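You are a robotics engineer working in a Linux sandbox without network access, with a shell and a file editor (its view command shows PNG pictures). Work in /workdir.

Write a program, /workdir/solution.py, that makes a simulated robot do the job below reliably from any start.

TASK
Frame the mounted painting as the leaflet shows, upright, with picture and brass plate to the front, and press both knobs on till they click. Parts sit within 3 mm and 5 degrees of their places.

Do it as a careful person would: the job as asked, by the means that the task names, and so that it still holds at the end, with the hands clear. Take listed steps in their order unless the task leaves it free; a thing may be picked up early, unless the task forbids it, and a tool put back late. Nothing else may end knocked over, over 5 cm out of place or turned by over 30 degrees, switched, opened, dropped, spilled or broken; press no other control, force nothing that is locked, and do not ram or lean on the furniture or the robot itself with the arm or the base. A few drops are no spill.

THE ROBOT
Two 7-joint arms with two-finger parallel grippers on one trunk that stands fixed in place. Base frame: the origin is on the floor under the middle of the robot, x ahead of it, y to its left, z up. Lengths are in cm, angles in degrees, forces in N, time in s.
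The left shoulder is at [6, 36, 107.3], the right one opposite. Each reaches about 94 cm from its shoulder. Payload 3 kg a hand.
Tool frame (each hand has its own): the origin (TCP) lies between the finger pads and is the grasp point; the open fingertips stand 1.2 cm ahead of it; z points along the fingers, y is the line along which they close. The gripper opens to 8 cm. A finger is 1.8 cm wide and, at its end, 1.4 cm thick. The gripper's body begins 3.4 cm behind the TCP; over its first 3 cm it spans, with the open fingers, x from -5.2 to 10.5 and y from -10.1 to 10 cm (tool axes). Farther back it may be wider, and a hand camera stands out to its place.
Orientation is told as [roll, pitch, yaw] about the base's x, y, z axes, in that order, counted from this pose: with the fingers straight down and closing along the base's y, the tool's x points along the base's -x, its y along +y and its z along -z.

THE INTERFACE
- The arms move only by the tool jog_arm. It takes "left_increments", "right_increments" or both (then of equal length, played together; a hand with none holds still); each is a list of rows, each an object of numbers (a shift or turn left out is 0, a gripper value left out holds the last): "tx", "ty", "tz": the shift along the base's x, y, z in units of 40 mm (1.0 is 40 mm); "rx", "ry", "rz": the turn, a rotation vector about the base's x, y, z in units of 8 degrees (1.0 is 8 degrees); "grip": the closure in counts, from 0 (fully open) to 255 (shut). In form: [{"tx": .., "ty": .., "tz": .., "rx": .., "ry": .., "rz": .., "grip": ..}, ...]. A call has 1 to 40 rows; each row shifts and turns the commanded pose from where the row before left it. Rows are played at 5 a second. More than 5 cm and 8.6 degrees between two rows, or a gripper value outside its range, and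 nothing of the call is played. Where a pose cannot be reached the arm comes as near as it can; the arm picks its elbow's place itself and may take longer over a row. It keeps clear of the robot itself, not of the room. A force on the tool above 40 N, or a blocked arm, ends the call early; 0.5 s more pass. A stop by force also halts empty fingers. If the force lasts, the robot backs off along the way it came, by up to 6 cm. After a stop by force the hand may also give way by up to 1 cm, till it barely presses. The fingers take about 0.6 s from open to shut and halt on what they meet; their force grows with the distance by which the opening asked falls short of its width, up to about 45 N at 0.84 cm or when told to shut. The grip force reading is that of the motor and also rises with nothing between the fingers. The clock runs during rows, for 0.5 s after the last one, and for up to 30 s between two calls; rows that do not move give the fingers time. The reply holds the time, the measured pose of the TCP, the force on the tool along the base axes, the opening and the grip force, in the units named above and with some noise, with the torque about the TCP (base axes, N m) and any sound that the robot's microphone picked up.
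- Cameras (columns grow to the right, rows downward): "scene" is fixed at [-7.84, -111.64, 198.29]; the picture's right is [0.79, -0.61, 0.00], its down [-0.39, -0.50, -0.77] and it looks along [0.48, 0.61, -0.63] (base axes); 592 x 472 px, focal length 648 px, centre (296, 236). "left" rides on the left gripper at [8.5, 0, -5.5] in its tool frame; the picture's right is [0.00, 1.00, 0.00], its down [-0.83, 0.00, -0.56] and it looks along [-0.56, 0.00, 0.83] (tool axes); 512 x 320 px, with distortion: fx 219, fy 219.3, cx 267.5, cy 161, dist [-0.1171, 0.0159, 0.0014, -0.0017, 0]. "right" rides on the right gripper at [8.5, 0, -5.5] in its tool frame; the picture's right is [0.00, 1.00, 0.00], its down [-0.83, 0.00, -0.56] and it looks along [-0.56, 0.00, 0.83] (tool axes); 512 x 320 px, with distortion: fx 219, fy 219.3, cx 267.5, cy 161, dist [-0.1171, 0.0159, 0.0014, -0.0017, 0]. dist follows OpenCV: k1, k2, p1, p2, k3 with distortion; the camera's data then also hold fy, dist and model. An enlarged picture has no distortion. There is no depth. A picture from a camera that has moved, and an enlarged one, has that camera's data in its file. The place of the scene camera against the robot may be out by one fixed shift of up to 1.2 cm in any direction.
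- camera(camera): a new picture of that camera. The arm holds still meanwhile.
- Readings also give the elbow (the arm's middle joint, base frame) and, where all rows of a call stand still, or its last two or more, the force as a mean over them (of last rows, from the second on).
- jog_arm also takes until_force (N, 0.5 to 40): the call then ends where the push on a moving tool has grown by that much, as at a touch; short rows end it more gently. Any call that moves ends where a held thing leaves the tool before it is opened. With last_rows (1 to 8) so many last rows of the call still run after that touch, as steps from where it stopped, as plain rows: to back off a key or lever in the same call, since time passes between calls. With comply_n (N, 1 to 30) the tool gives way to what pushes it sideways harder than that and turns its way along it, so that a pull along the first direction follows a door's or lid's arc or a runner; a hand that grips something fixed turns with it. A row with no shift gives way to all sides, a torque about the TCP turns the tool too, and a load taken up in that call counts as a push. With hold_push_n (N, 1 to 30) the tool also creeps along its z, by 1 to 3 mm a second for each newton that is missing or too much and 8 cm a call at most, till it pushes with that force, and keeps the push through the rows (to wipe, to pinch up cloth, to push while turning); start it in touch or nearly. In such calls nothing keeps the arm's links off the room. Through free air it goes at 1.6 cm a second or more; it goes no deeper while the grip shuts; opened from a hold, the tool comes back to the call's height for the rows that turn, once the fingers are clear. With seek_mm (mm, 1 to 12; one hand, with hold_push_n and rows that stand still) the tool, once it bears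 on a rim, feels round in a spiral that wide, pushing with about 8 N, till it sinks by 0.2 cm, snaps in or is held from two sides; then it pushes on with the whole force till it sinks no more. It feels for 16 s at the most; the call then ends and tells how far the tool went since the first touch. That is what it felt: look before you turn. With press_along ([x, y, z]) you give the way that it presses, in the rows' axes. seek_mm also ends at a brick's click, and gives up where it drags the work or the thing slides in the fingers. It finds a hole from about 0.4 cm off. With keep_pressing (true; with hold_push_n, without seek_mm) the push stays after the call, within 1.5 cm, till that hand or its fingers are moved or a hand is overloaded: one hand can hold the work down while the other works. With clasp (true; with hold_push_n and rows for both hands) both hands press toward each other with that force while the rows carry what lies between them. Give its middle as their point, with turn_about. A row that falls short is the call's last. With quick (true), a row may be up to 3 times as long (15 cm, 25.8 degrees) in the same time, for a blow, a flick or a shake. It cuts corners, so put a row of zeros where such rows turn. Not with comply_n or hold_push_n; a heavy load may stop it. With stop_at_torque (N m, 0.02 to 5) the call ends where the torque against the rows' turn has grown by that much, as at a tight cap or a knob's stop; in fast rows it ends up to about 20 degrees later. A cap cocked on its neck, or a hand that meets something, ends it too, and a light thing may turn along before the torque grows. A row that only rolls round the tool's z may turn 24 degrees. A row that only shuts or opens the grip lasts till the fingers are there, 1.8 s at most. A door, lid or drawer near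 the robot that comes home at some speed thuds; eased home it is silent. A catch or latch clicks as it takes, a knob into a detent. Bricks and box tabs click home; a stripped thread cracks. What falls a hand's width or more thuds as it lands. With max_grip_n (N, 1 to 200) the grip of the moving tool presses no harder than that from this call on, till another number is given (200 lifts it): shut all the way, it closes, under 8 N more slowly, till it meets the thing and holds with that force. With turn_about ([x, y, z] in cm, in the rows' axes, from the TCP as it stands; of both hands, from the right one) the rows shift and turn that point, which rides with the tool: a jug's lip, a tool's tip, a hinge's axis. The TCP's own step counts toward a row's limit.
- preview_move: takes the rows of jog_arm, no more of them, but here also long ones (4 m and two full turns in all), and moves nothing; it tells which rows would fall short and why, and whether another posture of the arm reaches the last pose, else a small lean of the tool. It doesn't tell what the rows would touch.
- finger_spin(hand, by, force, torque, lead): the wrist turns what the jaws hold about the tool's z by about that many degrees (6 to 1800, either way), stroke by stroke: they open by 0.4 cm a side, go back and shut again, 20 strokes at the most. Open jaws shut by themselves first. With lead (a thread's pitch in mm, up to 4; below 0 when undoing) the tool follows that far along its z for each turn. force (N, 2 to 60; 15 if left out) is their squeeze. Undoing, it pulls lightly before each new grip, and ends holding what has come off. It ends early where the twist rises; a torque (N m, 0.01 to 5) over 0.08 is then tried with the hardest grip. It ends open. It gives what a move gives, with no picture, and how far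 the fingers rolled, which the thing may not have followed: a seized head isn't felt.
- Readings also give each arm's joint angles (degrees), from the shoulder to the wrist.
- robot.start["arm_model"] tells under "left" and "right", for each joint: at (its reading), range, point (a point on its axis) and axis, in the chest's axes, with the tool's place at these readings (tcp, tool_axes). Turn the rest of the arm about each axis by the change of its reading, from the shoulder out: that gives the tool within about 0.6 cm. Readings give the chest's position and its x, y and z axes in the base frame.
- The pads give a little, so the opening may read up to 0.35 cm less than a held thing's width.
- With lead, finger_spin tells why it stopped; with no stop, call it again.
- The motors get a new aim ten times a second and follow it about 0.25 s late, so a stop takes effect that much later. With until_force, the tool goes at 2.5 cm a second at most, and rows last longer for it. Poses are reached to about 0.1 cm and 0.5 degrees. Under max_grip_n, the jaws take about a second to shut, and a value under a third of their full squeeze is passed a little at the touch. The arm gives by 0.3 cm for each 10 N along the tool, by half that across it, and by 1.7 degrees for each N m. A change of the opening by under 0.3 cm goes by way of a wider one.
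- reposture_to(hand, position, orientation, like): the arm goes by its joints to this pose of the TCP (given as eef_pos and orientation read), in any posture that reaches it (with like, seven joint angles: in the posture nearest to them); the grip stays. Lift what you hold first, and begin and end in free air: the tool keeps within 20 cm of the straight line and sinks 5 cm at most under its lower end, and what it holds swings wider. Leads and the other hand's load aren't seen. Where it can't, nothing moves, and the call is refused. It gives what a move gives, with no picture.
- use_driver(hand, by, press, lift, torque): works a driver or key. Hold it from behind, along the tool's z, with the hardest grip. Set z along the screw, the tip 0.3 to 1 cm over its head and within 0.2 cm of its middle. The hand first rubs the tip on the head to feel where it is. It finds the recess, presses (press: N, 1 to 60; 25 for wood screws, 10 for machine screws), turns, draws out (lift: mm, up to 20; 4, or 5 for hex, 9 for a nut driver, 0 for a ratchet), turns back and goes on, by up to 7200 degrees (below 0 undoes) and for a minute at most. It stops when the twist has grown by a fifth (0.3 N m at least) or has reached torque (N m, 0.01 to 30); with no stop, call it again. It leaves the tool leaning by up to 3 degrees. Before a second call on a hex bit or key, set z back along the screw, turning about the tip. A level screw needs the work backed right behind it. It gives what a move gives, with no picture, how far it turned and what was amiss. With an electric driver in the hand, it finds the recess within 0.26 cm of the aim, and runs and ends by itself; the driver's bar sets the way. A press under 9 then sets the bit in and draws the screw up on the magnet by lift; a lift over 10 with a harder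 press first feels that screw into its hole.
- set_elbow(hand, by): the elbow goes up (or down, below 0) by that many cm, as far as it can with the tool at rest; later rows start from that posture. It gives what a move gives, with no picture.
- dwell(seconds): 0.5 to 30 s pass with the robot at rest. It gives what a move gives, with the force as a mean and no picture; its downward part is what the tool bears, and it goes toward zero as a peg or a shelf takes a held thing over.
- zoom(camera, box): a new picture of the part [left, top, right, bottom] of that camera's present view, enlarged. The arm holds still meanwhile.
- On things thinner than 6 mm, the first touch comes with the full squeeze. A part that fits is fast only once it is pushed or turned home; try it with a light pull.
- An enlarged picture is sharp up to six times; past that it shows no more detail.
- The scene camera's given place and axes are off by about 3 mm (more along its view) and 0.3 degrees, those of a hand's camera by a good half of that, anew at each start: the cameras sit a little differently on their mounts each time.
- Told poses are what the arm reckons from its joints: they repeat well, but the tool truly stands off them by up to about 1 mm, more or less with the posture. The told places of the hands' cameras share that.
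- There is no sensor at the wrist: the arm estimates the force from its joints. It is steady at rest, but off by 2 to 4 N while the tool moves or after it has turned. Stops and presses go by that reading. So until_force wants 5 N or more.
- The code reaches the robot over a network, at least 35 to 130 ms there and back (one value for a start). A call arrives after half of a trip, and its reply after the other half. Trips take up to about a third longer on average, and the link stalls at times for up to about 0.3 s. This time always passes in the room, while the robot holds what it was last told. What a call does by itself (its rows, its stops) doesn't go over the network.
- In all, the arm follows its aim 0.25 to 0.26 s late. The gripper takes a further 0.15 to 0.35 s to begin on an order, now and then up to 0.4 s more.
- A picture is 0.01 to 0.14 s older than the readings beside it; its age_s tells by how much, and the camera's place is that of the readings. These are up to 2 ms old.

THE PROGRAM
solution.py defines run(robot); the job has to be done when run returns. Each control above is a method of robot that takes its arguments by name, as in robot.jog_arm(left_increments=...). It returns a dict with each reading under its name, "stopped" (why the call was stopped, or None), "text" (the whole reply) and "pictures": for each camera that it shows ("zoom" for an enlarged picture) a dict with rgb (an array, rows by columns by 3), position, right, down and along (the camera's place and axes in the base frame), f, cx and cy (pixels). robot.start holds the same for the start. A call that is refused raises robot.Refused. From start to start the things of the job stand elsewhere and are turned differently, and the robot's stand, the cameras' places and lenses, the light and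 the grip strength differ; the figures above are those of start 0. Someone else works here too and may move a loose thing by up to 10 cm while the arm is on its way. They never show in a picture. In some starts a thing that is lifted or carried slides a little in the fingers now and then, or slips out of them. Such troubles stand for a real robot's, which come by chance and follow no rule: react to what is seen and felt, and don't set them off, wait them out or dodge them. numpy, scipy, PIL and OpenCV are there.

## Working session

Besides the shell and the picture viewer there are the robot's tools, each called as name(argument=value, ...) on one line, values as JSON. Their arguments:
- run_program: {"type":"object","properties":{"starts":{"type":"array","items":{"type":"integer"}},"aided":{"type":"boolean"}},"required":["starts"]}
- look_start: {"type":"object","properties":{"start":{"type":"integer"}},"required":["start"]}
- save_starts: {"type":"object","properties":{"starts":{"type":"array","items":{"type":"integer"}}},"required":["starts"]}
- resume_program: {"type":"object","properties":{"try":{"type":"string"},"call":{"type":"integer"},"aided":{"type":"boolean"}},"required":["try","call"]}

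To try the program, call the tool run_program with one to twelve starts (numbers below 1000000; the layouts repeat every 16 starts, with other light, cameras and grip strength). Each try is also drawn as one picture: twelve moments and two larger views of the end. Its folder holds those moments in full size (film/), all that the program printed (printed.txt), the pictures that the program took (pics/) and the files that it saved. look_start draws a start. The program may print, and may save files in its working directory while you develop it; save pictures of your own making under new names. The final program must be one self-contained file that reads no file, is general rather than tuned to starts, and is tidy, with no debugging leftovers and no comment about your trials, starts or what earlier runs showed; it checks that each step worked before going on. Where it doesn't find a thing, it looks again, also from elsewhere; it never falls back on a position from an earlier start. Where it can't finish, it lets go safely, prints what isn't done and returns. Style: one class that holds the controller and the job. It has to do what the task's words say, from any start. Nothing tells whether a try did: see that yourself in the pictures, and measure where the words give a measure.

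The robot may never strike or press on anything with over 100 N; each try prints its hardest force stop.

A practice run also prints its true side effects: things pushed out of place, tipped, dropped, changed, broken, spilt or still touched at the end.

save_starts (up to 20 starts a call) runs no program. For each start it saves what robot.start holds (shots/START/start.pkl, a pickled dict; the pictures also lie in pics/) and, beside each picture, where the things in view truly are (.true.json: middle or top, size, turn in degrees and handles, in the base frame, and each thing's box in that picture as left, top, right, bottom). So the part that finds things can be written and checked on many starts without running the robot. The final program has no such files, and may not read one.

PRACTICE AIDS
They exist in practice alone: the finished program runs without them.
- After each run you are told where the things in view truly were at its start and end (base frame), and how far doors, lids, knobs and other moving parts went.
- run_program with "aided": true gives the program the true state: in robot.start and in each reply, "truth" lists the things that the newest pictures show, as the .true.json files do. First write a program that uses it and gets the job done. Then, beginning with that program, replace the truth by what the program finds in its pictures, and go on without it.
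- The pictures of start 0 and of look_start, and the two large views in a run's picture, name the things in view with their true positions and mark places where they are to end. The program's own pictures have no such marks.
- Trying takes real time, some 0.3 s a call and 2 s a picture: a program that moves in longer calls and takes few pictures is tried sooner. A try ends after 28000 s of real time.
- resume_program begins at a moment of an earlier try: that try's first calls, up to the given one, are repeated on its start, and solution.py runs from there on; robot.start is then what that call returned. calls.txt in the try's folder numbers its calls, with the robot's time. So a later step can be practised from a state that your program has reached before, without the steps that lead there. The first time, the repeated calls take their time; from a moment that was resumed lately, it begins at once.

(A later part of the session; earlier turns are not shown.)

```bash
cd /workdir/dev; sed -n 560,1080p ctl.py
```

```text
        """Finds how a hand's camera really sits, from where it shows the open fingers' pads."""
        self.set_opening(hand, 8)
        for _ in range(2):
            tool = self.tool(hand)
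            pads = new_part("open pads", tool)
            view = self.photo(hand, apply(tool, SHAPES[pads.kind].edges[:, :3]), 1.4)
            view.robot = []
            shifts = np.array([shift(*step) for step in itertools.product(np.arange(-0.7, 0.75, 0.1), repeat=3)])
            move_group([pads], likely_motions([view], [pads], [], shifts, 0.08)[0])
            if self.measure([view], [([pads], view.pose, np.array([0.3, 0.3, 0.3, 0, 0, 0.1]))])[0][0] > 0.75:
                self.mount[hand] = inverse(pads.pose) @ view.pose
                return
            self.nudge(hand, 8 * Z + 8 * SIDE[hand] * Y)

    def best_fit(self, part, views, motions, frame, slack, count=8):
        """Fits a part from where it is and from the likeliest of the motions, and keeps the best fit."""
        start, trials = part.pose, []
        for motion in [np.eye(4)] + likely_motions(views, [part], self.but([part]), motions, 0.15, count):
            part.pose = motion @ start
            share, points = self.measure(views, [([part], frame, slack)])[0]
            trials.append((share * min(1, points / 15) + (0 if trials else 0.08), part.pose))
        quality, part.pose = max(trials, key=lambda trial: trial[0])
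        return quality

    def inspect_load(self, part, views, reach=2.7):
        """Measures how a held part sits between the fingers, in which it may have slid and turned."""
        tool = self.tool(part.holder)
        part.pose = tool @ inverse(pinched(part.kind, inverse(part.in_hand)))
        motions = plane_motions(tool @ turn(X, 90), reach, 0.3, 24, 1.0)
        quality = self.best_fit(part, views, motions, tool, BETWEEN_PADS)
        if quality > 0.45:
            part.in_hand = squared(inverse(tool) @ part.pose)
        part.pose = tool @ part.in_hand
        return quality > 0.45

    def ribbing(self, post, hand):
        """How strongly the side of a post that faces a hand's camera is striped like its grooves."""
        side = np.sign(apply(inverse(post.pose), (self.tool(hand) @ self.mount[hand])[:3, 3])[1])
        face = apply(post.pose, GROOVED_FACE * [1, side, 1])
        view = self.photo(hand, face.reshape(-1, 3))
        pixels = project(view, face)
        covered = hidden(view.pose[:3, 3], face.reshape(-1, 3), view.robot, 0.3).reshape(face.shape[:2])
        shown = (in_picture(view, pixels) & ~covered).all(0)
        if shown.sum() < 5:
            raise RuntimeError("the post's side can't be seen")
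        across = GROOVED_FACE[:, 0, 0]
        profile = np.log(sample(view.rgb.sum(-1).astype(np.float32) + 20, pixels)[:, shown]).mean(1)
        profile = (profile - np.polyval(np.polyfit(across, profile, 2), across)) * np.hanning(len(across))
        return side, 4 * abs((profile * np.exp(2j * np.pi * across / 0.66)).mean())

    def find_grooves(self, post, hand):
        side, strength = self.ribbing(post, hand)
        if (strength > 0.08) != (side > 0):
            post.pose, post.in_hand = post.pose @ turn(Z, 180), post.in_hand @ turn(Z, 180)

    # ------------------------------------------------------------ taking and giving

    def close_on(self, hand, part, grasp):
        """Shuts the fingers on a part and tells whether they hold something of its width."""
        self.set_opening(hand, 0)
        width = grasp_width(part.kind, grasp)
        return max(0.3 * width, width - 0.45) < self.opening(hand) < width + 0.25

    def take_hold(self, hand, part):
        part.holder, part.width = hand, self.opening(hand)
        part.in_hand = inverse(pinched(part.kind, inverse(part.pose) @ self.tool(hand)))
        part.pose = self.tool(hand) @ part.in_hand

    def pick_route(self, hand, part, grasp, twist, tilt):
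        """The tool's poses up to where the fingers shut, and those that follow.

        Fingers that come twisted or tilted against a part square it as they shut. A sheet beyond
        the reach of an upright hand is hooked by its top edge and leaned over, block and all.
        """
        square = part.pose @ grasp
        if not part.block:
            spin = turn(Z, twist) @ turn(np.cross(square[:3, 1], Z), tilt)
            tool = shift(0, 0, 0.02 * abs(tilt)) @ about(square[:3, 3], spin) @ square
            return [tool @ shift(0, 0, -6.5), tool @ shift(0, 0, -3.2), tool], [shift(0, 0, 5) @ tool]
        near = np.sign(part.pose[:3, 0] @ (self.chain[hand].points[0] - part.pose[:3, 3]))
        coming = []
        for share in (0, 0.5, 1):
            pose = part.pose @ about((3 * near, 0, -SLOT_FLOOR), turn(Y, near * share * 0.55 * tilt))
            skew = (1 - share) * tilt
            centring = np.tan(np.radians(near * skew)) * (SHEET_HEIGHT + 1.2 - grasp[2, 3]) / 2
            coming.append(pose @ about(SHEET_HEIGHT * Z, turn(Y, near * skew)) @ shift(centring) @ grasp)
        way = sliding_way(pose, self.bound[part.kind]) if part.kind in self.bound else [pose]
        going = [pose @ grasp for pose in way + [way[-1] @ shift(0, 0, 4.5)]]
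        return [coming[0] @ shift(0, 0, -back) for back in (6.4, 3.2)] + coming, going

    def pick_plan(self, part, choices, extra=(), ignore=()):
        """The best way to take a part, or None. choices: for each hand, its grasps with their penalties."""
        found = []
        for hand, grasps in choices.items():
            obstacles = self.obstacles(hand, list(ignore) + ([part] if part.block else []), other_arm=False) + list(extra)
            alike = {}
            for grasp, penalty in grasps:
                if abs((part.pose @ grasp)[2, 1]) < 0.2 and (part.pose @ grasp)[2, 2] < 0.05:
                    for twist, tilt, spare, risk in approaches(part.kind)[:1 if part.kind in self.bound else None]:
                        opening = round(grasp_width(part.kind, grasp), 1) + spare
                        alike.setdefault(opening, []).append(((grasp, twist, tilt), penalty + risk))
            for opening, options in alike.items():
                routes = [sum(self.pick_route(hand, part, *option[0]), [])[::-1] for option in options]
                for plan in self.plans(hand, routes, self.hand_boxes(hand, opening), obstacles,
                                       [option[1] for option in options])[:1]:
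                    plan.approach, plan.opening = options[plan.index][0], opening
                    found.append(plan)
        return min(found, key=lambda plan: plan.cost, default=None)

    def make_way(self, part, choices, waiting=()):
        """A plan for taking a part; what would be in the arm's way is first moved aside."""
        plan = self.pick_plan(part, choices)
        movable = [other for other in self.loose() if other.kind in MOVABLE and not any(other is p for p in (part, *waiting))]
        free = self.pick_plan(part, choices, ignore=[member for other in movable for member in self.group_of(other)])
        if free and (plan is None or plan.cost > free.cost + (8 if part.kind == "knob" else 2.5)):
            swept = [b for angles in free.angles for b in self.whole_arm(free.hand, angles, free.opening)]
            for other in movable:
                if box_clearance([np.eye(4)], boxes_of(self.group_of(other)), swept)[0] < 1.0:
                    if other.block:
                        self.slide_aside(other, swept + self.frame_room())
                    else:
                        self.park(other, swept, (part, *waiting))
            plan = self.pick_plan(part, choices)
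        return plan

    def grip(self, part, plan):
        """Shuts the fingers on a part on the table or in its block; returns the pose that lifts it."""
        if plan is None:
            raise RuntimeError(f"no hand can get at the {part.kind}")
        hand, grasp, block = plan.hand, plan.approach[0], part.block
        self.rest(OTHER[hand])
        self.set_opening(hand, plan.opening)
        self.travel(hand, plan.angles[-1])
        expected = part.pose
        self.refind(part, [self.photo(hand, corners_of(boxes_of(self.group_of(part))), 2.5)])
        if part.kind == "knob":
            head, before = part.pose[:3, 2], expected[:3, 2]
            swing = np.degrees(np.arctan2(np.cross(before, head)[2], before[:2] @ head[:2])) * (abs(before[2]) < 0.85)
            if head @ before > 0.85:
                part.pose = placed(*middle_of(part), swing) @ shift(-apply(expected, KNOB_HEIGHT / 2 * Z)) @ expected
        if distance(part.pose, expected)[1] > 31:
            part.examined = False
            raise RuntimeError(f"the {part.kind} doesn't lie as it seemed to")
        coming, going = self.pick_route(hand, part, *plan.approach)
        self.glide(hand, coming[0])
        blocked = self.glide(hand, *coming[1:3], step=0.5, until_force=9)["stopped"] or not self.still_there(part, hand)
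        if not blocked and plan.approach[2] and block:
            blocked = self.glide(hand, *coming[3:], step=0.5, until_force=9)["stopped"]
        if blocked or not self.close_on(hand, part, grasp):
            self.set_opening(hand, plan.opening)
            self.glide(hand, *[pose for pose in coming[2::-1] if pose[2, 3] > self.tool(hand)[2, 3] - 1], step=0.8)
            part.examined = False
            raise RuntimeError(f"the fingers missed the {part.kind}")
        before, part.pose = part.pose, coming[-1] @ inverse(grasp)
        self.take_hold(hand, part)
        part.origin = part.pose
        if part.kind in self.bound:
            self.glide(hand, *going[:-1], step=0.8)
            block.pose = self.bound.pop(part.kind) @ inverse(before) @ block.pose
        return going[-1]

    def pick(self, part, plan):
        lifted = self.grip(part, plan)
        part.block = None
        self.glide(plan.hand, lifted, step=0.6)

    def let_go(self, hand, spare=1.6, back=5.0):
        part = self.load(hand)
        if part:
            part.holder = None
        self.set_opening(hand, self.opening(hand) + spare)
        self.glide(hand, self.tool(hand) @ shift(0, 0, -back))

    def hand_over(self, part, grasps):
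        """Passes a held part to the other hand, which takes it with one of the grasps."""
        giver, taker = part.holder, OTHER[part.holder]
        is_post = part.kind == "post"
        for _ in range(3):
            self.meet(part, grasps)
            facing = self.tool(giver)[:3, 1]
            facing = facing * np.sign(facing @ (self.chain[taker].points[0] - middle_of(part)))
            if is_post and abs(part.in_hand[1, 1]) < 0.7:
                facing = self.tool(giver)[:3, 2]
            points = corners_of(boxes_of([part]))
            self.look_at(taker, points, facing + 0.6 * Z + 0.3 * SIDE[taker] * Y, 28, 35, [part])
            if self.inspect_load(part, [self.photo(taker, points, 3.0)]):
                break
        else:
            raise RuntimeError(f"the {part.kind} can't be made out in the {giver} hand")
        if is_post:
            self.find_grooves(part, taker)
        opening = grasp_width(part.kind, grasps[0][0]) + 2.5
        found = self.taking_plans(part, [part.pose], grasps, opening, self.whole_arm(giver))
        if not found:
            self.rest(taker)
            self.meet(part, grasps)
            found = self.taking_plans(part, [part.pose], grasps, opening, self.whole_arm(giver))
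        if not found:
            raise RuntimeError(f"the {taker} hand can't get at the {part.kind}")
        grasp = grasps[found[0].index][0]
        self.set_opening(taker, opening)
        self.travel(taker, found[0].angles[-1])
        self.inspect_load(part, [self.photo(taker, corners_of(boxes_of([part])), 2.0)])
        goal = part.pose @ grasp
        self.glide(taker, goal @ shift(0, 0, -3.0))
        blocked = self.glide(taker, goal, step=0.5, until_force=9)["stopped"]
        if blocked or not self.close_on(taker, part, grasp):
            self.set_opening(taker, opening)
            self.glide(taker, goal @ shift(0, 0, -6))
            raise RuntimeError(f"the {taker} hand missed the {part.kind}")
        self.take_hold(taker, part)
        self.let_go(giver, 2.5)

    def taking_plans(self, part, poses, grasps, opening, extra=(), penalty=0.0):
        taker = OTHER[part.holder]
        routes = [[pose @ grasp @ shift(0, 0, -back) for back in (0, 3, 6.5)] for pose in poses for grasp, _ in grasps]
        penalty = (np.reshape(penalty, (-1, 1)) + [grasp[1] for grasp in grasps]).ravel()
        obstacles = self.obstacles(taker, [part], other_arm=False) + list(extra)
        return self.plans(taker, routes, self.hand_boxes(taker, opening), obstacles, penalty, most=200)

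    def meet(self, part, grasps):
        """Holds a part out over the table so that the other hand can take it."""
        giver, taker = part.holder, OTHER[part.holder]
        opening = grasp_width(part.kind, grasps[0][0]) + 2.5
        for count in (400, 1200):
            poses, penalty = [], []
            for _ in range(count):
                x, y, z = self.random.uniform((62, -16, 88), (76, 16, 114))
                lean, pitch, yaw = self.random.uniform((-10, -25, -40), (85, 25, 40))
                poses.append(placed(x, y, z, yaw) @ turn(X, -lean * SIDE[taker]) @ turn(Y, pitch)
                             @ turn(Z, 90 * self.random.integers(4)) @ inverse(SHAPES[part.kind].boxes[0][0]))
                penalty.append((z - 88) / 30 + max(0, 68 - x) / 8)
            tools = np.array(poses) @ inverse(part.in_hand)
            obstacles = self.obstacles(giver, other_arm=False)
            giving = self.plans(giver, np.stack([tools @ shift(0, 0, -5), tools], 1), self.hand_boxes(giver),
                                obstacles, penalty, margin=2.0, most=count // 2)[:60]
            taking = self.taking_plans(part, [poses[plan.index] for plan in giving], grasps, opening,
                                       penalty=[plan.cost for plan in giving]) if giving else []
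            for take in taking:
                give = giving[take.index // len(grasps)]
                arms = self.whole_arm(giver, give.angles[0], 5) + self.whole_arm(giver, give.angles[1])
                if clearance(*arm_boxes(self.chain[taker], take.angles, self.hand_boxes(taker, opening)), arms).min() > 1.2:
                    self.rest(taker)
                    self.travel(giver, give.angles[-1])
                    return
        raise RuntimeError(f"the hands find no way to pass the {part.kind}")

    # ------------------------------------------------------------ making room

    def free_grasps(self, part):
        """For each hand, the grasps with which a part can be moved about the table."""
        if part.pose[2, 2] > 0.7:
            grasps = seating_grasps(part.kind) + leaning_grasps(part.kind)
        else:
            grasps = tumbling_grasps(part) if part.kind == "knob" else side_grasps(part.kind)
        return dict.fromkeys(HANDS, grasps + (rescuing_grasps(part) if part.kind == "knob" else []))
< truncated lines 257-290 >
...es
        centre = (attitude @ boxes[0][0])[:3, 3]
        lying = shift(-centre[0], -centre[1], self.table_high[2] - corners_of(moved(attitude, boxes))[:, 2].min()) @ attitude
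        spots = np.array(list(itertools.product(range(58, 86, 2), range(-72, 40, 2), (0, 20, -20, 45, -45, 90, -90))))
        poses = np.array([placed(x, y, 0, yaw) for x, y, yaw in spots]) @ lying
        corners = corners_of(boxes) @ poses[:, :3, :3].transpose(0, 2, 1) + poses[:, None, :3, 3]
        brink = np.minimum(corners[..., :2] - self.table_low[:2], self.table_high[:2] - corners[..., :2]).min((1, 2))
        room = box_clearance(poses, boxes, boxes_of(self.but([part])) + self.unknown + self.frame_room() + keep_clear)
        penalty = np.linalg.norm(spots[:, :2] - centre[:2], axis=1) / 25 + np.abs(spots[:, 2]) / 120
        penalty += np.maximum(4 - room, 0) / 2 + np.maximum((9 if part.kind == "knob" else 3) - brink, 0) / 3
        good = (brink > 2) & (room > 1)
        return poses[good], penalty[good]

    def parking_plan(self, part, hand, grasp, keep_clear):
        """How a hand that holds a part with the grasp can put it down, or None. A fallen knob is turned up."""
        found = part.origin if part.holder else part.pose
        carried = self.hand_boxes(hand, grasp_width(part.kind, grasp) + 1.6, loaded=False)
        obstacles = self.obstacles(hand, [part], other_arm=False)
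        for attitude in knob_attitudes(found, grasp) if part.kind == "knob" else [levelled(found)]:
            poses, penalty = self.free_places(part, attitude, keep_clear)
            if part.kind == "knob" and attitude[2, 2] < STANDS:
                tumbles = [plan for tumble, _ in tumbling_grasps(new_part("knob", attitude))[:2] for plan in self.plans(
                    hand, (poses @ tumble)[:, None], carried, obstacles + self.frame_room(), penalty)]
                penalty = penalty + 8
                for plan in tumbles:
                    penalty[plan.index] = min(penalty[plan.index], plan.cost)
            tools = poses @ grasp
            routes = np.stack([tools, tools @ shift(0, 0, -6.5), shift(0, 0, 5) @ tools], 1)
            plans = (self.plans(hand, routes, carried, obstacles + self.frame_room(), penalty)
                     or self.plans(hand, routes, carried, obstacles, penalty + 5))
            if plans:
                return plans[0]
        return None

    def carrying_plans(self, part, keep_clear):
        """The plans for taking a part after which it can be put down outside the given boxes, the best first."""
        options = []
        for hand, grasps in self.free_grasps(part).items():
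            plan = self.pick_plan(part, {hand: grasps})
            parking = plan and self.parking_plan(part, hand, plan.approach[0], keep_clear)
            if parking:
                options.append((plan.cost + parking.cost, hand, plan))
        return [option[2] for option in sorted(options)]

    def park(self, part, keep_clear=(), waiting=()):
        """Moves a part to a free patch of the table outside the given boxes."""
        keep_clear, known = list(keep_clear), len(self.unknown)
        if part.holder is None:
            found = self.carrying_plans(part, keep_clear)
            if not found:
                self.make_way(part, self.free_grasps(part), waiting)
                found = self.carrying_plans(part, keep_clear) or self.carrying_plans(part, boxes_of([part]))
            if not found and len(self.frame) > 1:
                self.turn_frame_away(part)
            self.pick(part, found[0] if found else None)
        hand, grasp = part.holder, inverse(part.in_hand)
        self.rest(OTHER[hand])
        for _ in range(5):
            plan = self.parking_plan(part, hand, grasp, keep_clear) or self.parking_plan(part, hand, grasp, [])
            if plan and self.set_down(part, plan):
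                break
        else:
            raise RuntimeError(f"there is no room for the {part.kind}")
        self.let_go(hand, back=6.5)
        part.pose = plan.route[0] @ inverse(grasp)
        if part.kind in GROOVE_X:
            part.block = min(self.all_of("block"), key=lambda block: distance(block.pose, part.pose)[0])
        self.refind(part, [self.photo(hand, corners_of(boxes_of([part])), 3.5)], 2.5)
        if len(self.unknown) > known:
            raise RuntimeError("something lies where nothing was")

    def set_down(self, part, plan):
        """Lowers a held part onto the table, or a sheet into its slot, unless something is seen or felt there."""
        hand, goal = part.holder, plan.route[0]
        self.travel(hand, plan.angles[-1])
        taken = self.hand_boxes(hand, part.width + 1.6)
        clutter = [patch for patch in self.clutter([self.photo(hand)]) if box_clearance([goal], taken, [patch])[0] < 0.1]
        for aside in () if clutter else (0, 0.15, -0.15, 0.3, -0.3) if part.kind in GROOVE_X else (0,):
            if not self.glide(hand, shift(0, 0, 2.5) @ goal @ shift(0, aside, 0), step=0.5, until_force=9)["stopped"]:
                self.nudge(hand, -2.6 * Z, step=0.3, until_force=6)
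            if self.tool(hand)[2, 3] < goal[2, 3] + 1.1:
                return True
        self.unknown += clutter or moved(goal @ part.in_hand, SHAPES[part.kind].boxes)
        self.glide(hand, plan.route[-1])
        return False

    def workplace(self):
        """Where the plinth is to stand: in reach of both hands and clear of the sheets."""
        height = self.plinth.pose[2, 3]
        places = [placed(x, y, height) for x in (62, 63, 64, 65) for y in range(-16, 2)]
        stands = boxes_of(self.all_of("block", "leaflet", *GROOVE_X))
        room = [box_clearance([between(self.plinth.pose, place, s) for s in np.linspace(0.3, 1, 8)],
                              SHAPES["plinth"].boxes, stands).min() for place in places]
        cost = [abs(p[0, 3] - 64) * 0.3 + abs(p[1, 3] + 6) * 0.3 + 2 * max(0, 2 - r) for p, r in zip(places, room)]
        return places[int(np.argmin(cost))]

    def place_plinth(self):
        """Clears the way, and slides the plinth to where both hands reach it."""
        plinth, place = self.plinth, self.site
        way = [b for s in np.linspace(0, 1, 9) for b in moved(between(plinth.pose, place, s), SHAPES["plinth"].boxes)]
        frame, gone = self.frame_room(), self.frame + self.all_of(*GROOVE_X)
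        for part in [part for part in self.all_of("rail") + self.all_of("post") + self.all_of("knob") if part.seat is None]:
            grasps = self.free_grasps(part) if part.kind == "post" else dict.fromkeys(HANDS, seating_grasps(part.kind))
            if (box_clearance([part.pose], SHAPES[part.kind].boxes, way)[0] < 0.8
                    or not self.pick_plan(part, grasps, way[-1:] if part.kind == "post" else frame, gone)):
                self.park(part, way)
        for _ in range(4):
            if distance(plinth.pose, place)[0] > 1.8 or distance(plinth.pose, place)[1] > 5:
                if len(self.frame) == 1:
                    self.drag(plinth, place, [(shift(x) @ turn(Z, yaw), abs(x) / 3) for x in (0, -1.5) for yaw in (0, 180)], 8)
                elif not any(self.slide_frame(between(plinth.pose, place, share), self.frame) for share in (1, 0.6, 0.3)):
                    raise RuntimeError("no hand can slide the frame back")
        plinth.home = True

    def turn_frame_away(self, part):
        """Slides the frame to where it lets a hand get at a part that has fallen behind it or onto the plinth."""
        if not self.pick_plan(part, self.free_grasps(part), ignore=self.frame):
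            return
        start, riders = self.plinth.pose, [part] * bool(middle_of(part)[2] > self.plinth.pose[2, 3])
        group = self.frame + riders
        boxes, others = moved(inverse(start), boxes_of(self.frame)), boxes_of(self.but(group)) + self.unknown
        moves = itertools.product((0, 4, 8), range(-20, 21, 4), range(-90, 91, 30))
        for x, y, yaw in sorted(moves, key=lambda move: move[0] + abs(move[1]) + abs(move[2]) / 6):
            place = shift(x, y) @ start @ turn(Z, yaw)
            room = box_clearance([between(start, place, share) for share in np.linspace(0, 1, 12)], boxes, others)
            if room.min() > min(room[0] - 0.3, 0.8) and corners_of(moved(place, boxes))[:, 0].min() > self.table_low[0]:
                move_group(group, place @ inverse(start))
                found = self.carrying_plans(part, [])
                move_group(group, start @ inverse(place))
                if found and self.slide_frame(place, group):
                    raise RuntimeError(f"the frame stood in the way of the {part.kind}")

    def slide_frame(self, place, group):
        """Takes the frame by a post and slides it to a place; tells whether a hand could do that."""
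        way = [between(self.plinth.pose, place, share) @ inverse(self.plinth.pose) for share in np.linspace(1, 0, 7)]
        holds = [(post, grasp, penalty) for post in self.all_of("post") if post.seat is not None
                 for grasp, penalty in side_grasps("post") if grasp[1, 2] > 0.8]
        routes = [[way[0] @ post.pose @ grasp @ shift(0, 0, -6)] + [motion @ post.pose @ grasp for motion in way]
                  + [post.pose @ grasp @ shift(0, 0, -6)] for post, grasp, _ in holds]
        found = [plan for hand in HANDS for plan in self.plans(
            hand, routes, self.hand_boxes(hand, 6), self.obstacles(hand, group, other_arm=False), [hold[2] for hold in holds])
            if all(box_clearance([motion], boxes_of(group), self.whole_arm(hand, angles, 6))[0] > 0.3
                   for motion, angles in zip(way, plan.angles[1:]))]
        if not found:
            return False
        plan = min(found, key=lambda plan: plan.cost)
        hand, (post, grasp, _) = plan.hand, holds[plan.index]
        self.rest(OTHER[hand])
        self.set_opening(hand, 6)
        self.travel(hand, plan.angles[-1])
        held = not self.glide(hand, plan.route[-2], step=0.5, until_force=7)["stopped"] and self.close_on(hand, post, grasp)
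        if held:
            start, self.plinth.home = self.tool(hand), False
            self.glide(hand, *plan.route[-3:0:-1], step=0.6)
            move_group(group, slid(self.plinth.pose, self.tool(hand) @ inverse(start)) @ inverse(self.plinth.pose))
        self.let_go(hand, 6 - self.opening(hand), 6)
        self.examine(self.plinth)
        if not held:
            raise RuntimeError("the fingers missed the frame")
        return True

    def drag(self, part, place, tips, opening):
        """Slides a flat part to a place under two fingertips. tips: frames on its top for them, with penalties."""
        presses, penalty = [], []
        for (tip, cost), lean in itertools.product(tips, (0, 12, -12, 24, -24, 36, -36)):
            press = tip @ turn(Y, lean) @ DOWN
            lowest = corners_of(moved(inverse(tip) @ press, finger_boxes(opening)))[:, 2].min()
            presses.append(tip @ shift(0, 0, -lowest) @ inverse(tip) @ press)
            penalty.append(cost + abs(lean) / 50)
        way = [between(part.pose, place, share) for share in np.linspace(0, 1, 5)]
        routes = [[shift(0, 0, 6) @ place @ press] + [pose @ press for pose in way[::-1]]
                  + [shift(0, 0, 7) @ part.pose @ press] for press in presses]
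        found = [plan for hand in HANDS for plan in self.plans(
            hand, routes, self.hand_boxes(hand, opening), self.obstacles(hand, [part], other_arm=False), penalty, 0.1)]
        if not found:
            raise RuntimeError(f"no hand can slide the {part.kind}")
        plan = min(found, key=lambda plan: plan.cost)
        hand, press = plan.hand, presses[plan.index]
        self.rest(OTHER[hand])
        self.set_opening(hand, opening)
        self.travel(hand, plan.angles[-1])
        self.refind(part, [self.photo(hand)])
        self.glide(hand, shift(0, 0, 7) @ part.pose @ press)
        blocked = self.glide(hand, shift(0, 0, 1) @ part.pose @ press, step=0.5, until_force=9)["stopped"]
        if blocked or not self.still_there(part, hand) \
                or not self.nudge(hand, -1.8 * Z, step=0.25, until_force=6)["stopped"]:
            self.nudge(hand, 6 * Z)
            raise RuntimeError(f"the fingers missed the {part.kind}")
        self.nudge(hand, (0, 0, 0), hold=4, hold_push_n=12, press_along=[0, 0, -1])
        start, touch = part.pose, inverse(part.pose) @ self.tool(hand)
        self.glide(hand, *[between(start, place, share) @ touch for share in (0.25, 0.5, 0.75, 1)], step=0.7,
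                   hold_push_n=12, press_along=[0, 0, -1])
        part.pose = slid(start, self.tool(hand) @ inverse(start @ touch))
        self.nudge(hand, 7 * Z)
        self.refind(part, [self.photo(hand)], 2.5)

    # ------------------------------------------------------------ putting together

    def seats(self, part):
        """The places still open for a part, as poses in the plinth's axes."""
        if part.kind in GROOVE_X:
            return [shift(GROOVE_X[part.kind], 0, 0)]
        if part.kind == "rail":
            return [placed(0, 0, POST_HEIGHT, yaw) for yaw in (0, 180)]
        taken = [other.seat[1, 3] for other in self.all_of(part.kind) if other.seat is not None]
        sides = [y for y in (SOCKET_Y, -SOCKET_Y) if y not in taken]
        if part.kind == "post":
            return [placed(0, y, 0, 180 * (y > 0)) for y in sides]
        return [placed(0, y, POST_HEIGHT + RAIL_HEIGHT, yaw) for y in sides for yaw in range(0, 360, 30)]

    @staticmethod
    def stroke(part, grasp):
        """Heights over its seat at which a part begins to go in, and at which the hand lets it go."""
        if part.kind not in GROOVE_X:
            return {"post": TENON, "rail": DOWEL, "knob": DOWEL - RAIL_HEIGHT}[part.kind], 0.0
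        fingertips = corners_of(moved(grasp, finger_boxes(1.5)))[:, 2].min()
        return POST_HEIGHT, max(0.0, SHEET_HEIGHT + 0.35 - fingertips)

    def seating_plans(self, part, hand, grasps):
        """How a hand that holds the part with one of the grasps could put it in its place."""
        options, routes = [], []
        for (grasp, penalty), seat in itertools.product(grasps, self.seats(part)):
            entry, release = self.stroke(part, grasp)
            tool = seat @ grasp
            if abs(tool[int(part.kind == "knob"), 1]) > 0.8 and tool[2, 2] < -0.85 and release < 4.8:
                askew = abs(tool[:3, 1] @ (-1, -0.27 * SIDE[hand], 0)) * (part.kind == "knob")
                options.append((grasp, seat, penalty + 3 * askew))
                heights = (release, (release + entry) / 2, entry + 3)
                routes.append([self.plinth.pose @ shift(0, 0, height) @ tool for height in heights])
        carried = self.hand_boxes(hand, grasp_width(part.kind, grasps[0][0]) + 1.2, loaded=False)
        found = self.plans(hand, routes, carried, self.obstacles(hand, [part], other_arm=False),
                           [option[2] for option in options], margin=0.05)
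```

```bash
cd /workdir/dev; sed -n 1080,1604p ctl.py
```

```text
                           [option[2] for option in options], margin=0.05)
        for plan in found:
            plan.grasp, plan.seat, _ = options[plan.index]
        return found

    def fetch(self, part):
        """Gets a part into a hand that can seat it, and returns that hand's plan."""
        kind = part.kind
        proper = {hand: [(plan.grasp, plan.cost) for plan in self.seating_plans(part, hand, seating_grasps(kind))]
                  for hand in HANDS}
        for _ in range(4):
            if part.holder is None:
                passing = leaving_room(kind, side_grasps(kind), seating_grasps(kind)) if part.pose[2, 2] < 0.7 else []
                plan = self.make_way(part, {
                    hand: proper[hand] + leaving_room(kind, passing, proper[OTHER[hand]])
                    + [(grasp, penalty + 5) for grasp, penalty in passing] for hand in HANDS})
                if plan:
                    self.pick(part, plan)
                else:
                    self.park(part, boxes_of([part]) if part.pose[2, 2] > 0.7 else [])
        for _ in range(4 if part.holder else 0):
            held = [(inverse(part.in_hand), 0.0)]
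            found = self.seating_plans(part, part.holder, held)
            if found:
                return found[0]
            grasps = leaving_room(kind, proper[OTHER[part.holder]], held)
            if not grasps:
                grasps = leaving_room(kind, side_grasps(kind), held)
                grasps = leaving_room(kind, grasps, proper[part.holder]) or grasps
            self.hand_over(part, grasps or side_grasps(kind))
        raise RuntimeError(f"no hand can bring the {kind} to its place")

    def sight(self, part, seat, reach=2.7):
        """Measures a part that hangs over its place together with the frame; returns both cameras' views."""
        hand, entry = part.holder, self.stroke(part, inverse(part.in_hand))[0]
        width, tall = {"post": 3.5, "knob": 2.5}.get(part.kind, 8.5), part.kind not in ("rail", "knob")
        place = self.plinth.pose @ shift(seat[:3, 3] + Z * (entry if part.kind != "post" else 0))
        views = [self.photo(OTHER[hand], apply(place, corners_of([box((-1.6, -width, -4), (1.6, width, 5 + 4 * tall))]))),
                 self.photo(hand, apply(place, corners_of([box((-3, -width, -2), (3, width, 4))])))]
        top = [self.photo(OTHER[hand], apply(part.pose, corners_of([box((-1, -width, 10), (1, width, 20))])))] if tall else []
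        if not self.inspect_load(part, views + top, reach):
            raise RuntimeError(f"the {part.kind} can't be made out in the {hand} hand")
        tool, before = self.tool(hand), placed(*self.plinth.pose[:3, 3], yaw_of(self.plinth.pose))
        move_group(self.frame, before @ inverse(self.plinth.pose))
        matches = self.measure(views, [([part], tool, BETWEEN_PADS), (self.frame, before, STANDING)], (ARM_SLACK, 0))
        part.in_hand = squared(inverse(tool) @ part.pose)
        if matches[1][0] < 0.4:
            move_group(self.frame, before @ inverse(self.plinth.pose))
            raise RuntimeError("the frame is not where it was")
        return views

    def wedged(self, views, limit=0.33):
        """Whether the pictures show a post pushed aside, as it is by a sheet that has missed its groove."""
        posts = self.all_of("post")
        upright = [post.pose for post in posts]
        self.measure(views, [([post], post.pose, IN_SOCKET) for post in posts], reaches=(14, 10, 6, 4, 3))
        leans = [apply(inverse(pose) @ post.pose, POST_HEIGHT * Z)[1] for pose, post in zip(upright, posts)]
        for pose, post in zip(upright, posts):
            post.pose = pose
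        return min(leans) < -limit

    def present(self, part):
        """Holds a part over its place in view of the other hand's camera; returns that place."""
        for _ in range(3):
            plan = self.fetch(part)
            hand, helper, width = plan.hand, OTHER[plan.hand], 2 if part.kind in ("post", "knob") else 7
            self.rest(helper)
            self.travel(hand, plan.angles[-1])
            place = self.plinth.pose @ shift(plan.seat[:3, 3] + Z * self.stroke(part, plan.grasp)[0])
            swept = [(middle, half + 1) for angles in plan.angles for middle, half in self.whole_arm(hand, angles, 2)]
            toward, top = place[:3, :3] @ (-1, 0.2 * SIDE[helper], 0.6), 7
            if part.kind == "knob":
                gap = self.tool(hand)[:3, 0]
                toward, top = gap * np.sign(gap @ (-1, 0.5 * SIDE[helper], 0)) + 0.3 * Z, 4
            points = corners_of([box((-1, -width, -2), (1, width, top))])
            if part.kind in GROOVE_X:
                points = np.r_[points, rectangle(0, width, 0, SHEET_HEIGHT + 1)[1:3], rectangle(0, width, 0, -4)[1:3]]
            self.look_at(helper, apply(place, points), toward, 26, 16, [part] + self.frame, swept)
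            self.sight(part, plan.seat)
            if distance(inverse(part.in_hand), plan.grasp)[1] < 6:
                return plan.seat
        raise RuntimeError(f"the {part.kind} keeps turning in the fingers")

    def height_over(self, part, seat):
        return (inverse(self.plinth.pose @ seat) @ part.pose)[2, 3]

    def over(self, part, seat, height, aside=(0.0, 0.0), tilt=0.0):
        """The tool's pose that holds a part at a height over its entry; a tilt lifts one of a sheet's corners."""
        entry = self.stroke(part, inverse(part.in_hand))[0]
        tilting = about(seat[:3, 3] + np.sign(tilt) * SHEET_WIDTH / 2 * Y, turn(X, -tilt))
        return self.plinth.pose @ shift(*aside, entry + height) @ tilting @ seat @ inverse(part.in_hand)

    def depth(self, part, seat):
        """How far the highest corner of a part's foot has gone in."""
        middle, half = SHAPES[part.kind].boxes[0]
        foot = apply(inverse(self.plinth.pose @ seat) @ part.pose, rectangle(*half[:2], 0, 0))
        return self.stroke(part, inverse(part.in_hand))[0] - foot[:, 2].max()

    def close_in(self, part, seat):
        """Brings a part just over its entry and measures it there."""
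        hand = part.holder
        for _ in range(3):
            if self.depth(part, seat) < -1.5:
                self.glide(hand, self.over(part, seat, -self.depth(part, seat)), step=1.0)
            if self.glide(hand, self.over(part, seat, 0.7), step=0.5, hold=1, until_force=8)["stopped"]:
                self.nudge(hand, 3 * Z)
                self.sight(part, seat)
                continue
            self.sight(part, seat)
            if abs(self.depth(part, seat) + 0.7) < 0.4:
                return
            self.nudge(hand, Z)
        raise RuntimeError(f"the {part.kind} can't be brought over its place")

    def try_entry(self, part, seat, aside):
        """Lowers a part a little way into its place, and tells whether it went in.

        A sheet goes in with one corner, slides to the floor of that groove, and is then set straight.
        """
        hand, is_sheet = part.holder, part.kind in GROOVE_X
        side = SIDE[hand] * is_sheet
        tip = np.array([0, side * SHEET_WIDTH / 2, -TENON * (part.kind == "post")])
        self.settle(hand, self.over(part, seat, 0.6, aside - (0, 0.25 * side), 3.5 * side), apply(part.in_hand, tip))
        lowest = self.depth(part, seat) + SHEET_WIDTH * np.sin(np.radians(3.5)) * is_sheet
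        stopped = self.nudge(hand, (lowest - (0.5 if is_sheet else 0.65)) * Z, step=0.1, until_force=6)["stopped"]
        if is_sheet and not stopped:
            way = ((-0.5, 0.17, 3.5), (-0.5, 0.17, 0), (-0.9, 0.1, 0))
            stopped = self.glide(hand, *[self.over(part, seat, height, (aside[0], y * side), tilt * side)
                                         for height, y, tilt in way], step=0.2, until_force=8)["stopped"]
        if part.kind not in ("post", "knob") and self.depth(part, seat) > 0.3 and self.wedged(self.sight(part, seat, 0.3)):
            return False
        return self.depth(part, seat) > (0.45 if stopped else 0.3)

    def start_in(self, part, seat):
        """Feels for the entry in a widening spiral, looking again in between."""
        compact = part.kind in ("post", "knob")
        for k in range(16 if compact else 8):
            if k % 4 == 0 or not compact:
                self.close_in(part, seat)
            if self.try_entry(part, seat, 0.045 * np.sqrt(k) * np.array([np.cos(2.4 * k), np.sin(2.4 * k)])):
                return
            self.nudge(part.holder, (0.8 if compact else 2.0) * Z)
        raise RuntimeError(f"the {part.kind} won't go in")

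    def push_home(self, part, seat):
        """Lowers a sheet as far as the fingers can go with it; presses any other part into its place."""
        hand, force = part.holder, PUSH.get(part.kind)
        if force:
            self.nudge(hand, -(self.height_over(part, seat) + 0.5 + 0.03 * force) * Z, step=0.15, until_force=force)
            return
        for _ in range(4):
            entry, release = self.stroke(part, inverse(part.in_hand))
            way = [self.over(part, seat, height) for height in (-self.depth(part, seat), release - entry)]
            self.glide(hand, *way, step=0.5, until_force=9)
            if self.wedged([self.photo(OTHER[hand], corners_of(boxes_of(self.all_of("post"))))], 0.55):
                break
            if self.height_over(part, seat) < release + 1.0:
                return
            self.nudge(hand, 0.3 * Z)
            self.sight(part, seat, 0.3)
            if self.depth(part, seat) < 0.1:
                break
        raise RuntimeError(f"the {part.kind} jams in its grooves")

    def install(self, part):
        """Fetches a part, lines it up over its place, lowers it home and checks that it sits there."""
        seat = self.present(part)
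        hand, self.clicked = part.holder, False
        try:
            self.start_in(part, seat)
            self.push_home(part, seat)
        except RuntimeError:
            if part.holder:
                self.nudge(hand, max(self.depth(part, seat) + 3, 0) * Z, step=0.8)
            if part.holder or self.depth(part, seat) < 0.3:
                raise
        self.let_go(hand, 1.2)
        self.variety = 0.0
        part.seat, self.parts = seat, self.but([part]) + [part]
        self.confirm(part, hand)

    def confirm(self, part, hand):
        """Makes sure that a part is in its seat, pressing it down if it isn't home yet."""
        quality, height = self.check_seat(part, HANDS)
        if quality < 0.6:
            self.rest(hand)
            self.look_at(OTHER[hand], corners_of(boxes_of([part])), (-0.7, 0.5 * SIDE[OTHER[hand]], 1), 26, 20, self.frame)
            quality, height = self.check_seat(part, [OTHER[hand]])
        if quality < 0.6:
            self.parts = self.but([part])
            raise RuntimeError(f"the {part.kind} is not in its place")
        part.pose = self.plinth.pose @ shift(0, 0, height) @ part.seat
        part.home = height < 0.25 and (self.clicked or part.kind != "knob")
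        if not part.home:
            self.press(part)

    def check_seat(self, part, hands):
        """How well the cameras, from where they are, show a part over its seat, and how high it stands there."""
        part.pose = self.plinth.pose @ part.seat
        views = [self.photo(hand, corners_of(boxes_of([part])), 3.0) for hand in hands]
        self.measure(views, [([other for other in self.frame if other is not part], self.plinth.pose, STANDING)], ARM_SLACK)
        part.pose = self.plinth.pose @ part.seat
        lifts = np.array([shift(0, 0, z) for z in np.arange(0, self.stroke(part, np.eye(4))[0], 0.1)])
        return self.best_fit(part, views, lifts, part.pose, SEATED, 3), self.height_over(part, part.seat)

    def press(self, part):
        """Presses with shut fingers on the top of a part that stands in its seat but isn't home."""
        top = corners_of(SHAPES[part.kind].boxes)[:, 2].max()
        presses = [self.plinth.pose @ shift(part.seat[:3, 3]) @ top_grasp(top + 1.2, yaw) for yaw in range(0, 360, 90)]
        height = max(self.height_over(part, part.seat), 4.8 * (part.kind in GROOVE_X))
        routes = [[shift(0, 0, z) @ press for z in (0.3, height + 3)] for press in presses]
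        found = [plan for hand in HANDS for plan in self.plans(
            hand, routes, self.hand_boxes(hand, 0), self.obstacles(hand, [part], other_arm=False), margin=0.05)]
        if not found:
            raise RuntimeError(f"no hand can press on the {part.kind}")
        plan = min(found, key=lambda plan: plan.cost)
        hand, force = plan.hand, PUSH.get(part.kind, 10) + 4
        self.rest(OTHER[hand])
        self.set_opening(hand, 0)
        self.travel(hand, plan.angles[-1])
        self.clicked = False
        self.nudge(hand, -(height + 3.5 + 0.03 * force) * Z, step=0.2, until_force=force)
        self.nudge(hand, Z)
        self.nudge(hand, -1.6 * Z, step=0.15, until_force=6)
        height = self.tool(hand)[2, 3] - presses[plan.index][2, 3]
        self.nudge(hand, 4 * Z)
        part.pose, part.home = self.plinth.pose @ shift(0, 0, max(height, 0)) @ part.seat, height < 0.3
        if not part.home:
            raise RuntimeError(f"the {part.kind} won't go home")

    def undone(self):
        """The parts that are not home yet, in the leaflet's order."""
        return [kind for kind in ORDER for _ in range(KIT.get(kind, 1) - sum(part.home for part in self.all_of(kind)))]

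    def take_stock(self):
        """Finds the parts, puts down what isn't needed yet, and lifts off what lies on something else."""
        self.survey()
        if not self.all_of("plinth"):
            raise RuntimeError("the plinth is nowhere to be seen")
        if self.plinth.home and np.greater(distance(self.plinth.pose, self.site), (6, 12)).any():
            self.plinth.home = False
        if not self.plinth.home:
            self.site = self.workplace()
        for part in self.held():
            if part.kind != self.undone()[0] or not self.plinth.home:
                self.park(part)
        for part in sorted(self.loose(), key=lambda part: not is_propped(part)):
            if part.kind in ("plinth", *PUSH) and not (part.examined or part.home or self.held()):
                self.examine(part)
            if is_propped(part) and not self.held():
                self.park(part, boxes_of([part]))
                raise RuntimeError(f"the {part.kind} lay on something")

    def work(self):
        self.take_stock()
        if (len(self.frame) == 1 or not self.plinth.home) and not self.held():
            self.place_plinth()
        while self.undone():
            kind = self.undone()[0]
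            waiting = [part for part in self.all_of(kind) if not part.home]
            if not waiting:
                raise RuntimeError(f"the {kind} is nowhere to be seen")
            part = max(waiting, key=lambda part: (part.seat is not None, part.holder is not None, part.pose[1, 3]))
            (self.install if part.seat is None else self.press)(part)
        self.look_over()

    def look_over(self):
        """Looks at the finished frame from the front: picture and plate have to show, and the knobs to be down."""
        self.rest("left")
        points = corners_of(boxes_of(self.frame))
        self.look_at("right", points, self.plinth.pose[:3, :3] @ (-1, -0.25, 0.5), 26, 16, self.frame)
        views, painting = [self.photo("right", points)], self.all_of("painting")[0]
        shown = {"picture": max(self.shares(views, "paint", painting.pose, WINDOW), default=0) > 0.03,
                 "brass plate": max(self.shares(views, "brass", self.plinth.pose, PLATE), default=0) > 0.2}
        self.faults = [f"the {thing} doesn't show at the front" for thing in shown if not shown[thing]]
        for knob in self.all_of("knob"):
            self.clicked = True
            self.confirm(knob, "left")

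    def attempt(self, step, *arguments):
        """Runs a step and tells whether it worked. When a trouble comes again, other plans are favoured."""
        try:
            step(*arguments)
            return True
        except (RuntimeError, self.robot.Refused) as trouble:
            self.report(trouble)
            self.variety, self.trouble = (self.variety + 1.5) * (str(trouble) == self.trouble), str(trouble)
            return False

    def run(self):
        for hand in HANDS:
            self.attempt(self.calibrate, hand)
        setbacks, fewest = 0, len(self.undone())
        while setbacks < SETBACKS and not self.attempt(self.work):
            setbacks, fewest = (setbacks + 1) * (len(self.undone()) >= fewest), min(fewest, len(self.undone()))
        for part in self.held() * 3:
            if part.holder:
                self.attempt(self.park, part)
        for hand in HANDS * 2:
            self.attempt(self.rest, hand)
        faults = [f"the {kind} is not in its place" for kind in self.undone()] + self.faults
        print(f"Not done: {'; '.join(faults)}." if faults else "The painting is framed.")

    def report(self, trouble):
        print(f"Setback: {trouble}.")

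    def mask(self, view, what="table"):
        """1 where the picture shows the bare table top (or brass, or brown board), 0 elsewhere."""
        green, yellow = np.moveaxis(view.tint - self.table_tint[view.camera], -1, 0)
        if what == "brass":
            return np.float32((yellow > 0.3) & (yellow > -1.3 * green))
        if what == "brown":
            return np.float32(green < -0.36)
        if what == "paint":
            return np.float32((green > 0.1) | (yellow < -0.45) | (yellow > 0.4))
        green = green + 0.4 * np.minimum(yellow, 0) - 0.4 * np.maximum(yellow - 0.25, 0)
        return np.float32(np.clip((green + 0.15) / 0.07, 0, 1) * (view.rgb[..., 0] < 243))

    def shares(self, views, what, pose, points):
        """For each view that faces a part's front (-x), the share of its points that show a colour."""
        points, found = apply(pose, points).reshape(-1, 3), []
        for view in views:
            values, shown = look_up(view, self.mask(view, what), points)
            if shown.mean() > 0.5 and unit(points.mean(0) - view.pose[:3, 3]) @ pose[:3, 0] > 0.25:
                found.append(float(values[shown].mean()))
        return found

    def colour_share(self, views, what, points):
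        """The share of the points that show a colour, in the views that have them in the picture."""
        looks = [look_up(view, self.mask(view, what), points) for view in views]
        return float(np.median([values[shown].mean() for values, shown in looks if shown.mean() > 0.5] or [0]))

    def map_table(self, views):
        """Finds the table's colour and edges; returns a plan of it and how covered its cells are."""
        middle = lattice(shift(75, -12, self.table_high[2]), (18, 50, 0), 1.0).reshape(-1, 3)
        for hand in {view.camera for view in views} - set(self.table_tint):
            tints = [look_up(view, view.tint, middle) for view in views if view.camera == hand]
            self.table_tint[hand] = np.median(np.concatenate([tint[shown] for tint, shown in tints]), 0)
        plan = lattice(shift(82, -15, self.table_high[2] + 0.9), (34, 68, 0), CELL)[:, :, 0]
        looks = [look_up(view, self.mask(view), plan) for view in views]
        count = sum(shown.astype(int) for _, shown in looks)
        bare = np.minimum(sum(values * shown for values, shown in looks) / np.clip(count / 3, 1, 1.5), 1)
        xs, ys = plan[bare.mean(1) > 0.3, 0, 0], plan[0, bare.mean(0) > 0.3, 1]
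        if not self.parts:
            self.table_low[:2], self.table_high[1] = (xs[0] - 1.3, ys[0] - 1.3), ys[-1] + 1.3
        on_table = ((plan[..., :2] > self.table_low[:2] + 1.3) & (plan[..., :2] < self.table_high[:2] - 1.3)).all(-1)
        covered = (1 - bare) * on_table * (count > 0)
        return plan, np.float32(covered)

    def unexplained(self, views, plan, covered, known):
        """The covered cells that the pictures show and that none of the known parts accounts for."""
        covered, cells = covered.copy(), covered > 0.1
        witnesses = sum(look_up(view, view.tint, plan[cells])[1]
                        & ~hidden(view.pose[:3, 3], plan[cells], boxes_of(known) + view.robot, 0.3) for view in views)
        covered[cells] *= witnesses >= min(2, len(views))
        return covered

    def clutter(self, views):
        """Boxes on the patches of the table that something unknown covers."""
        plan, covered = self.map_table(views)
        patches = np.uint8(self.unexplained(views, plan, covered, self.parts) > 0.6)
        patches = cv2.morphologyEx(patches, cv2.MORPH_OPEN, np.ones((5, 5)))
        outlines = cv2.findContours(patches, cv2.RETR_EXTERNAL, cv2.CHAIN_APPROX_SIMPLE)[0]
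        rectangles = [cv2.minAreaRect(np.float32(plan[line[:, 0, 1], line[:, 0, 0], :2])) for line in outlines]
        return [(placed(*middle, self.table_high[2], yaw), np.r_[np.array(size) / 2 + 0.5, 4.5]) for middle, size, yaw in rectangles]

    def locate(self, part, views, plan, covered, propped=False):
        """Lays a part where it best explains the covered cells; returns how well it fits there."""
        group, results = self.group_of(part), [(0.0, part.pose)]
        covered = self.unexplained(views, plan, covered, [other for other in self.but(group) if other.kind != "pane"])
        if part.kind == "knob":
            for spot in self.knob_spots(views, plan, covered):
                part.pose = shift(spot)
                results.append((self.match_knob(part, views, 1.0), part.pose))
                if results[-1][0] > 0.9:
                    break
        else:
            yaws = range(-45, 46, 2) if part.kind == "leaflet" else range(-90, 90, 3)
            trials = [(*footprint(plan, covered, size, yaws), rest) for rest, size in resting_poses(part.kind)]
            for score, spot, rest in trials:
                if score > (-1.3 if propped else max(-0.7, max(trial[0] for trial in trials) - 0.15)):
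                    move_group(group, shift(0, 0, self.table_high[2]) @ spot @ rest @ inverse(part.pose))
                    results.append((self.match_propped(part, views) if propped else self.match(part, views, 1.0, 3), part.pose))
        quality, pose = max(results, key=lambda result: result[0])
        move_group(group, pose @ inverse(part.pose))
        return quality

    def knob_spots(self, views, plan, covered):
        """Where a knob may be: at small covered patches of the table, or where brass shows on top of another part."""
        for _ in range(6):
            score, spot = footprint(plan, covered, np.array([1.5, 1.5]), [0])
            covered = covered * (np.linalg.norm(plan[..., :2] - spot[:2, 3], axis=-1) > 2.5)
            if score > -0.7:
                yield spot[:3, 3]
        spots = self.ground(plan)
        raised, brass = spots[..., 2] > self.table_high[2], np.zeros(covered.shape)
        points, witnesses = spots[raised] + KNOB_HEIGHT / 2 * Z, 0
        for view in views:
            values, shown = look_up(view, self.mask(view, "brass"), points)
            shown &= ~hidden(view.pose[:3, 3], points, boxes_of(self.parts) + view.robot, 0.1)
            brass[raised] += values * shown
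            witnesses += shown
        brass[raised] /= np.maximum(witnesses, 2)
        score = cv2.blur(brass, (5, 5)) - cv2.blur(brass, (17, 17))
        for _ in range(3):
            spot = spots.reshape(-1, 3)[score.argmax()]
            if score.max() > 0.25:
                yield spot
            score *= np.linalg.norm(spots - spot, axis=-1) > 2.5

    def find_one(self, kinds, views, plan, covered):
        """Adds the missing part of one of the kinds that the pictures show best; tells whether there was one."""
        trials = []
        for propped in (False, True):
            for kind in kinds:
                if len(self.all_of(kind)) < KIT[kind] and (kind in BARS or not propped):
                    part = new_part(kind, np.eye(4))
                    trials.append((self.locate(part, views, plan, covered, propped) - 0.05 * propped, part))
            quality, part = max(trials, key=lambda trial: trial[0], default=(0, None))
            if quality > 0.6:
                break
        if quality > 0.2:
            self.parts.append(part)
            if part.kind == "plinth" and max(self.shares(views, "brass", part.pose, PLATE), default=0) < 0.2:
                part.pose = part.pose @ turn(Z, 180)
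        return quality > 0.2

    def name_sheet(self, pose, views):
        """How unlike each of the four sheets the one at this pose looks."""
        def both_sides(what, points):
            return self.shares(views, what, pose, points) + self.shares(views, what, pose @ turn(Z, 180), points) or [0.5]

        clear, edge = (min(0.7 * np.percentile(both_sides("table", points), [50, 100]).sum(), 1) for points in (WINDOW, BORDER))
        brown = np.median(both_sides("brown", WINDOW))
        return {"board": clear + edge + 1 - brown, "painting": clear + edge + brown,
                "mount": 1 - clear + edge, "pane": 2 - clear - edge}

    def stock_blocks(self, views):
        """Tells from the pictures which of the missing sheets stands in which block."""
        trials = []
        for block in [part for part in self.loose() if part.kind == "block"]:
            if any(not self.all_of(kind) for kind in GROOVE_X):
                sheet = new_part("pane", block.pose @ shift(0, 0, SLOT_FLOOR))
                sheet.block = block
                self.match(sheet, views, 0.75, 4.5)
                if self.measure(views, [([sheet], sheet.pose, IN_SLOT)])[0][0] > 0.5:
                    trials += [(cost, kind, sheet) for kind, cost in self.name_sheet(sheet.pose, views).items()]
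        for cost, kind, sheet in sorted(trials, key=lambda trial: trial[0]):
            if cost < 1.0 and not self.all_of(kind) and not any(part is sheet for part in self.parts):
                sheet.kind = kind
                self.parts.append(sheet)
                if kind == "painting" and max(self.shares(views, "paint", sheet.pose, WINDOW), default=1) < 0.03:
                    sheet.pose = sheet.pose @ turn(Z, 180)

    def read_table(self, views):
        """Checks the known parts against the pictures, and looks for those that are missing."""
        plan, covered = self.map_table(views)
        for part in self.loose():
            before, group = part.pose, self.group_of(part)
            quality = self.match(part, views, 0.5, 0)
            if part.kind == "plinth" and quality < 0.45:
                if self.locate(part, views, plan, covered) < quality + 0.15:
                    move_group(group, before @ inverse(part.pose))
            elif self.held():
                move_group(group, before @ inverse(part.pose))
            elif quality < (0.75 if part.kind in BARS else 0.3):
                self.parts = self.but(group)
        if self.held():
            return
        for kinds in (["leaflet"], ["plinth"], ["block"], BARS, ["knob"]):
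            if "knob" in kinds:
                self.measure(views, [self.body(part) for part in self.loose()], ARM_SLACK)
            while self.find_one(kinds, views, plan, covered):
                pass
            if "block" in kinds:
                self.stock_blocks(views)
        for part in self.loose():
            if self.match(part, views, 0, 0) < 0.55 and not any(member.home for member in self.group_of(part)):
                self.parts = self.but(self.group_of(part))

    def loose(self):
        """One part of each group that stands on the table by itself."""
        return [part for part in self.parts if part.holder is None and part.seat is None
                and not any(other.block is part for other in self.parts)]

    def survey(self):
        """Looks over the whole table from several sides, and again from elsewhere if something is missing."""
        for spread in (0, 6, 9):
            views = self.survey_views(spread)
            self.read_table(views)
            if self.held() or len(self.parts) == sum(KIT.values()) + len(GROOVE_X):
                return
        self.unknown = self.clutter(views)

    def survey_views(self, spread=0):
        views, free = [], [hand for hand in HANDS if self.load(hand) is None]
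        for hand in free if self.parts else ():
            self.rest(hand)
        self.unknown = [box((53, -90, 70), (130, 50, 99)), box((95, -90, 70), (130, 50, 110))]
        try:
            for hand in free:
                for eye, middle in SURVEY[hand]:
                    patch = corners_of([box((54, middle - 30, 75), (100, middle + 30, 75.1))])
                    toward = eye - patch.mean(0) + self.random.uniform(-spread, spread, 3) * [1, 2, 0]
                    self.look_at(hand, patch, toward, np.linalg.norm(toward), 6)
                    views.append(self.photo(hand, patch, 3))
                self.rest(hand)
        finally:
            self.unknown = []
        return views


ORDER = ("post", "board", "painting", "mount", "pane", "rail", "knob")
SETBACKS = 12
KIT = {"leaflet": 1, "plinth": 1, "block": 4, "rail": 1, "post": 2, "knob": 2}
WINDOW = lattice(shift(0, 0, 10), (0, 3, 4.5), 0.3)
BORDER = np.concatenate([lattice(shift(0, y, 11), (0, 0, 5), 0.3) for y in (-5.6, 5.6)])
GROOVED_FACE = lattice(shift(0, 1.1, 13), (1.25, 0, 4), 0.05)[:, 0, ::5]
PLATE = lattice(shift(-4, 0, -1.2), (0, 2, 0.3), 0.25)
SURVEY = {"left": [((72, 0, 122), -2), ((66, 30, 120), 8), ((48, 14, 116), 4)],
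          "right": [((52, -22, 118), -24), ((74, -26, 122), -28), ((64, -62, 118), -42)]}


def run(robot):
    Framer(robot).run()
```

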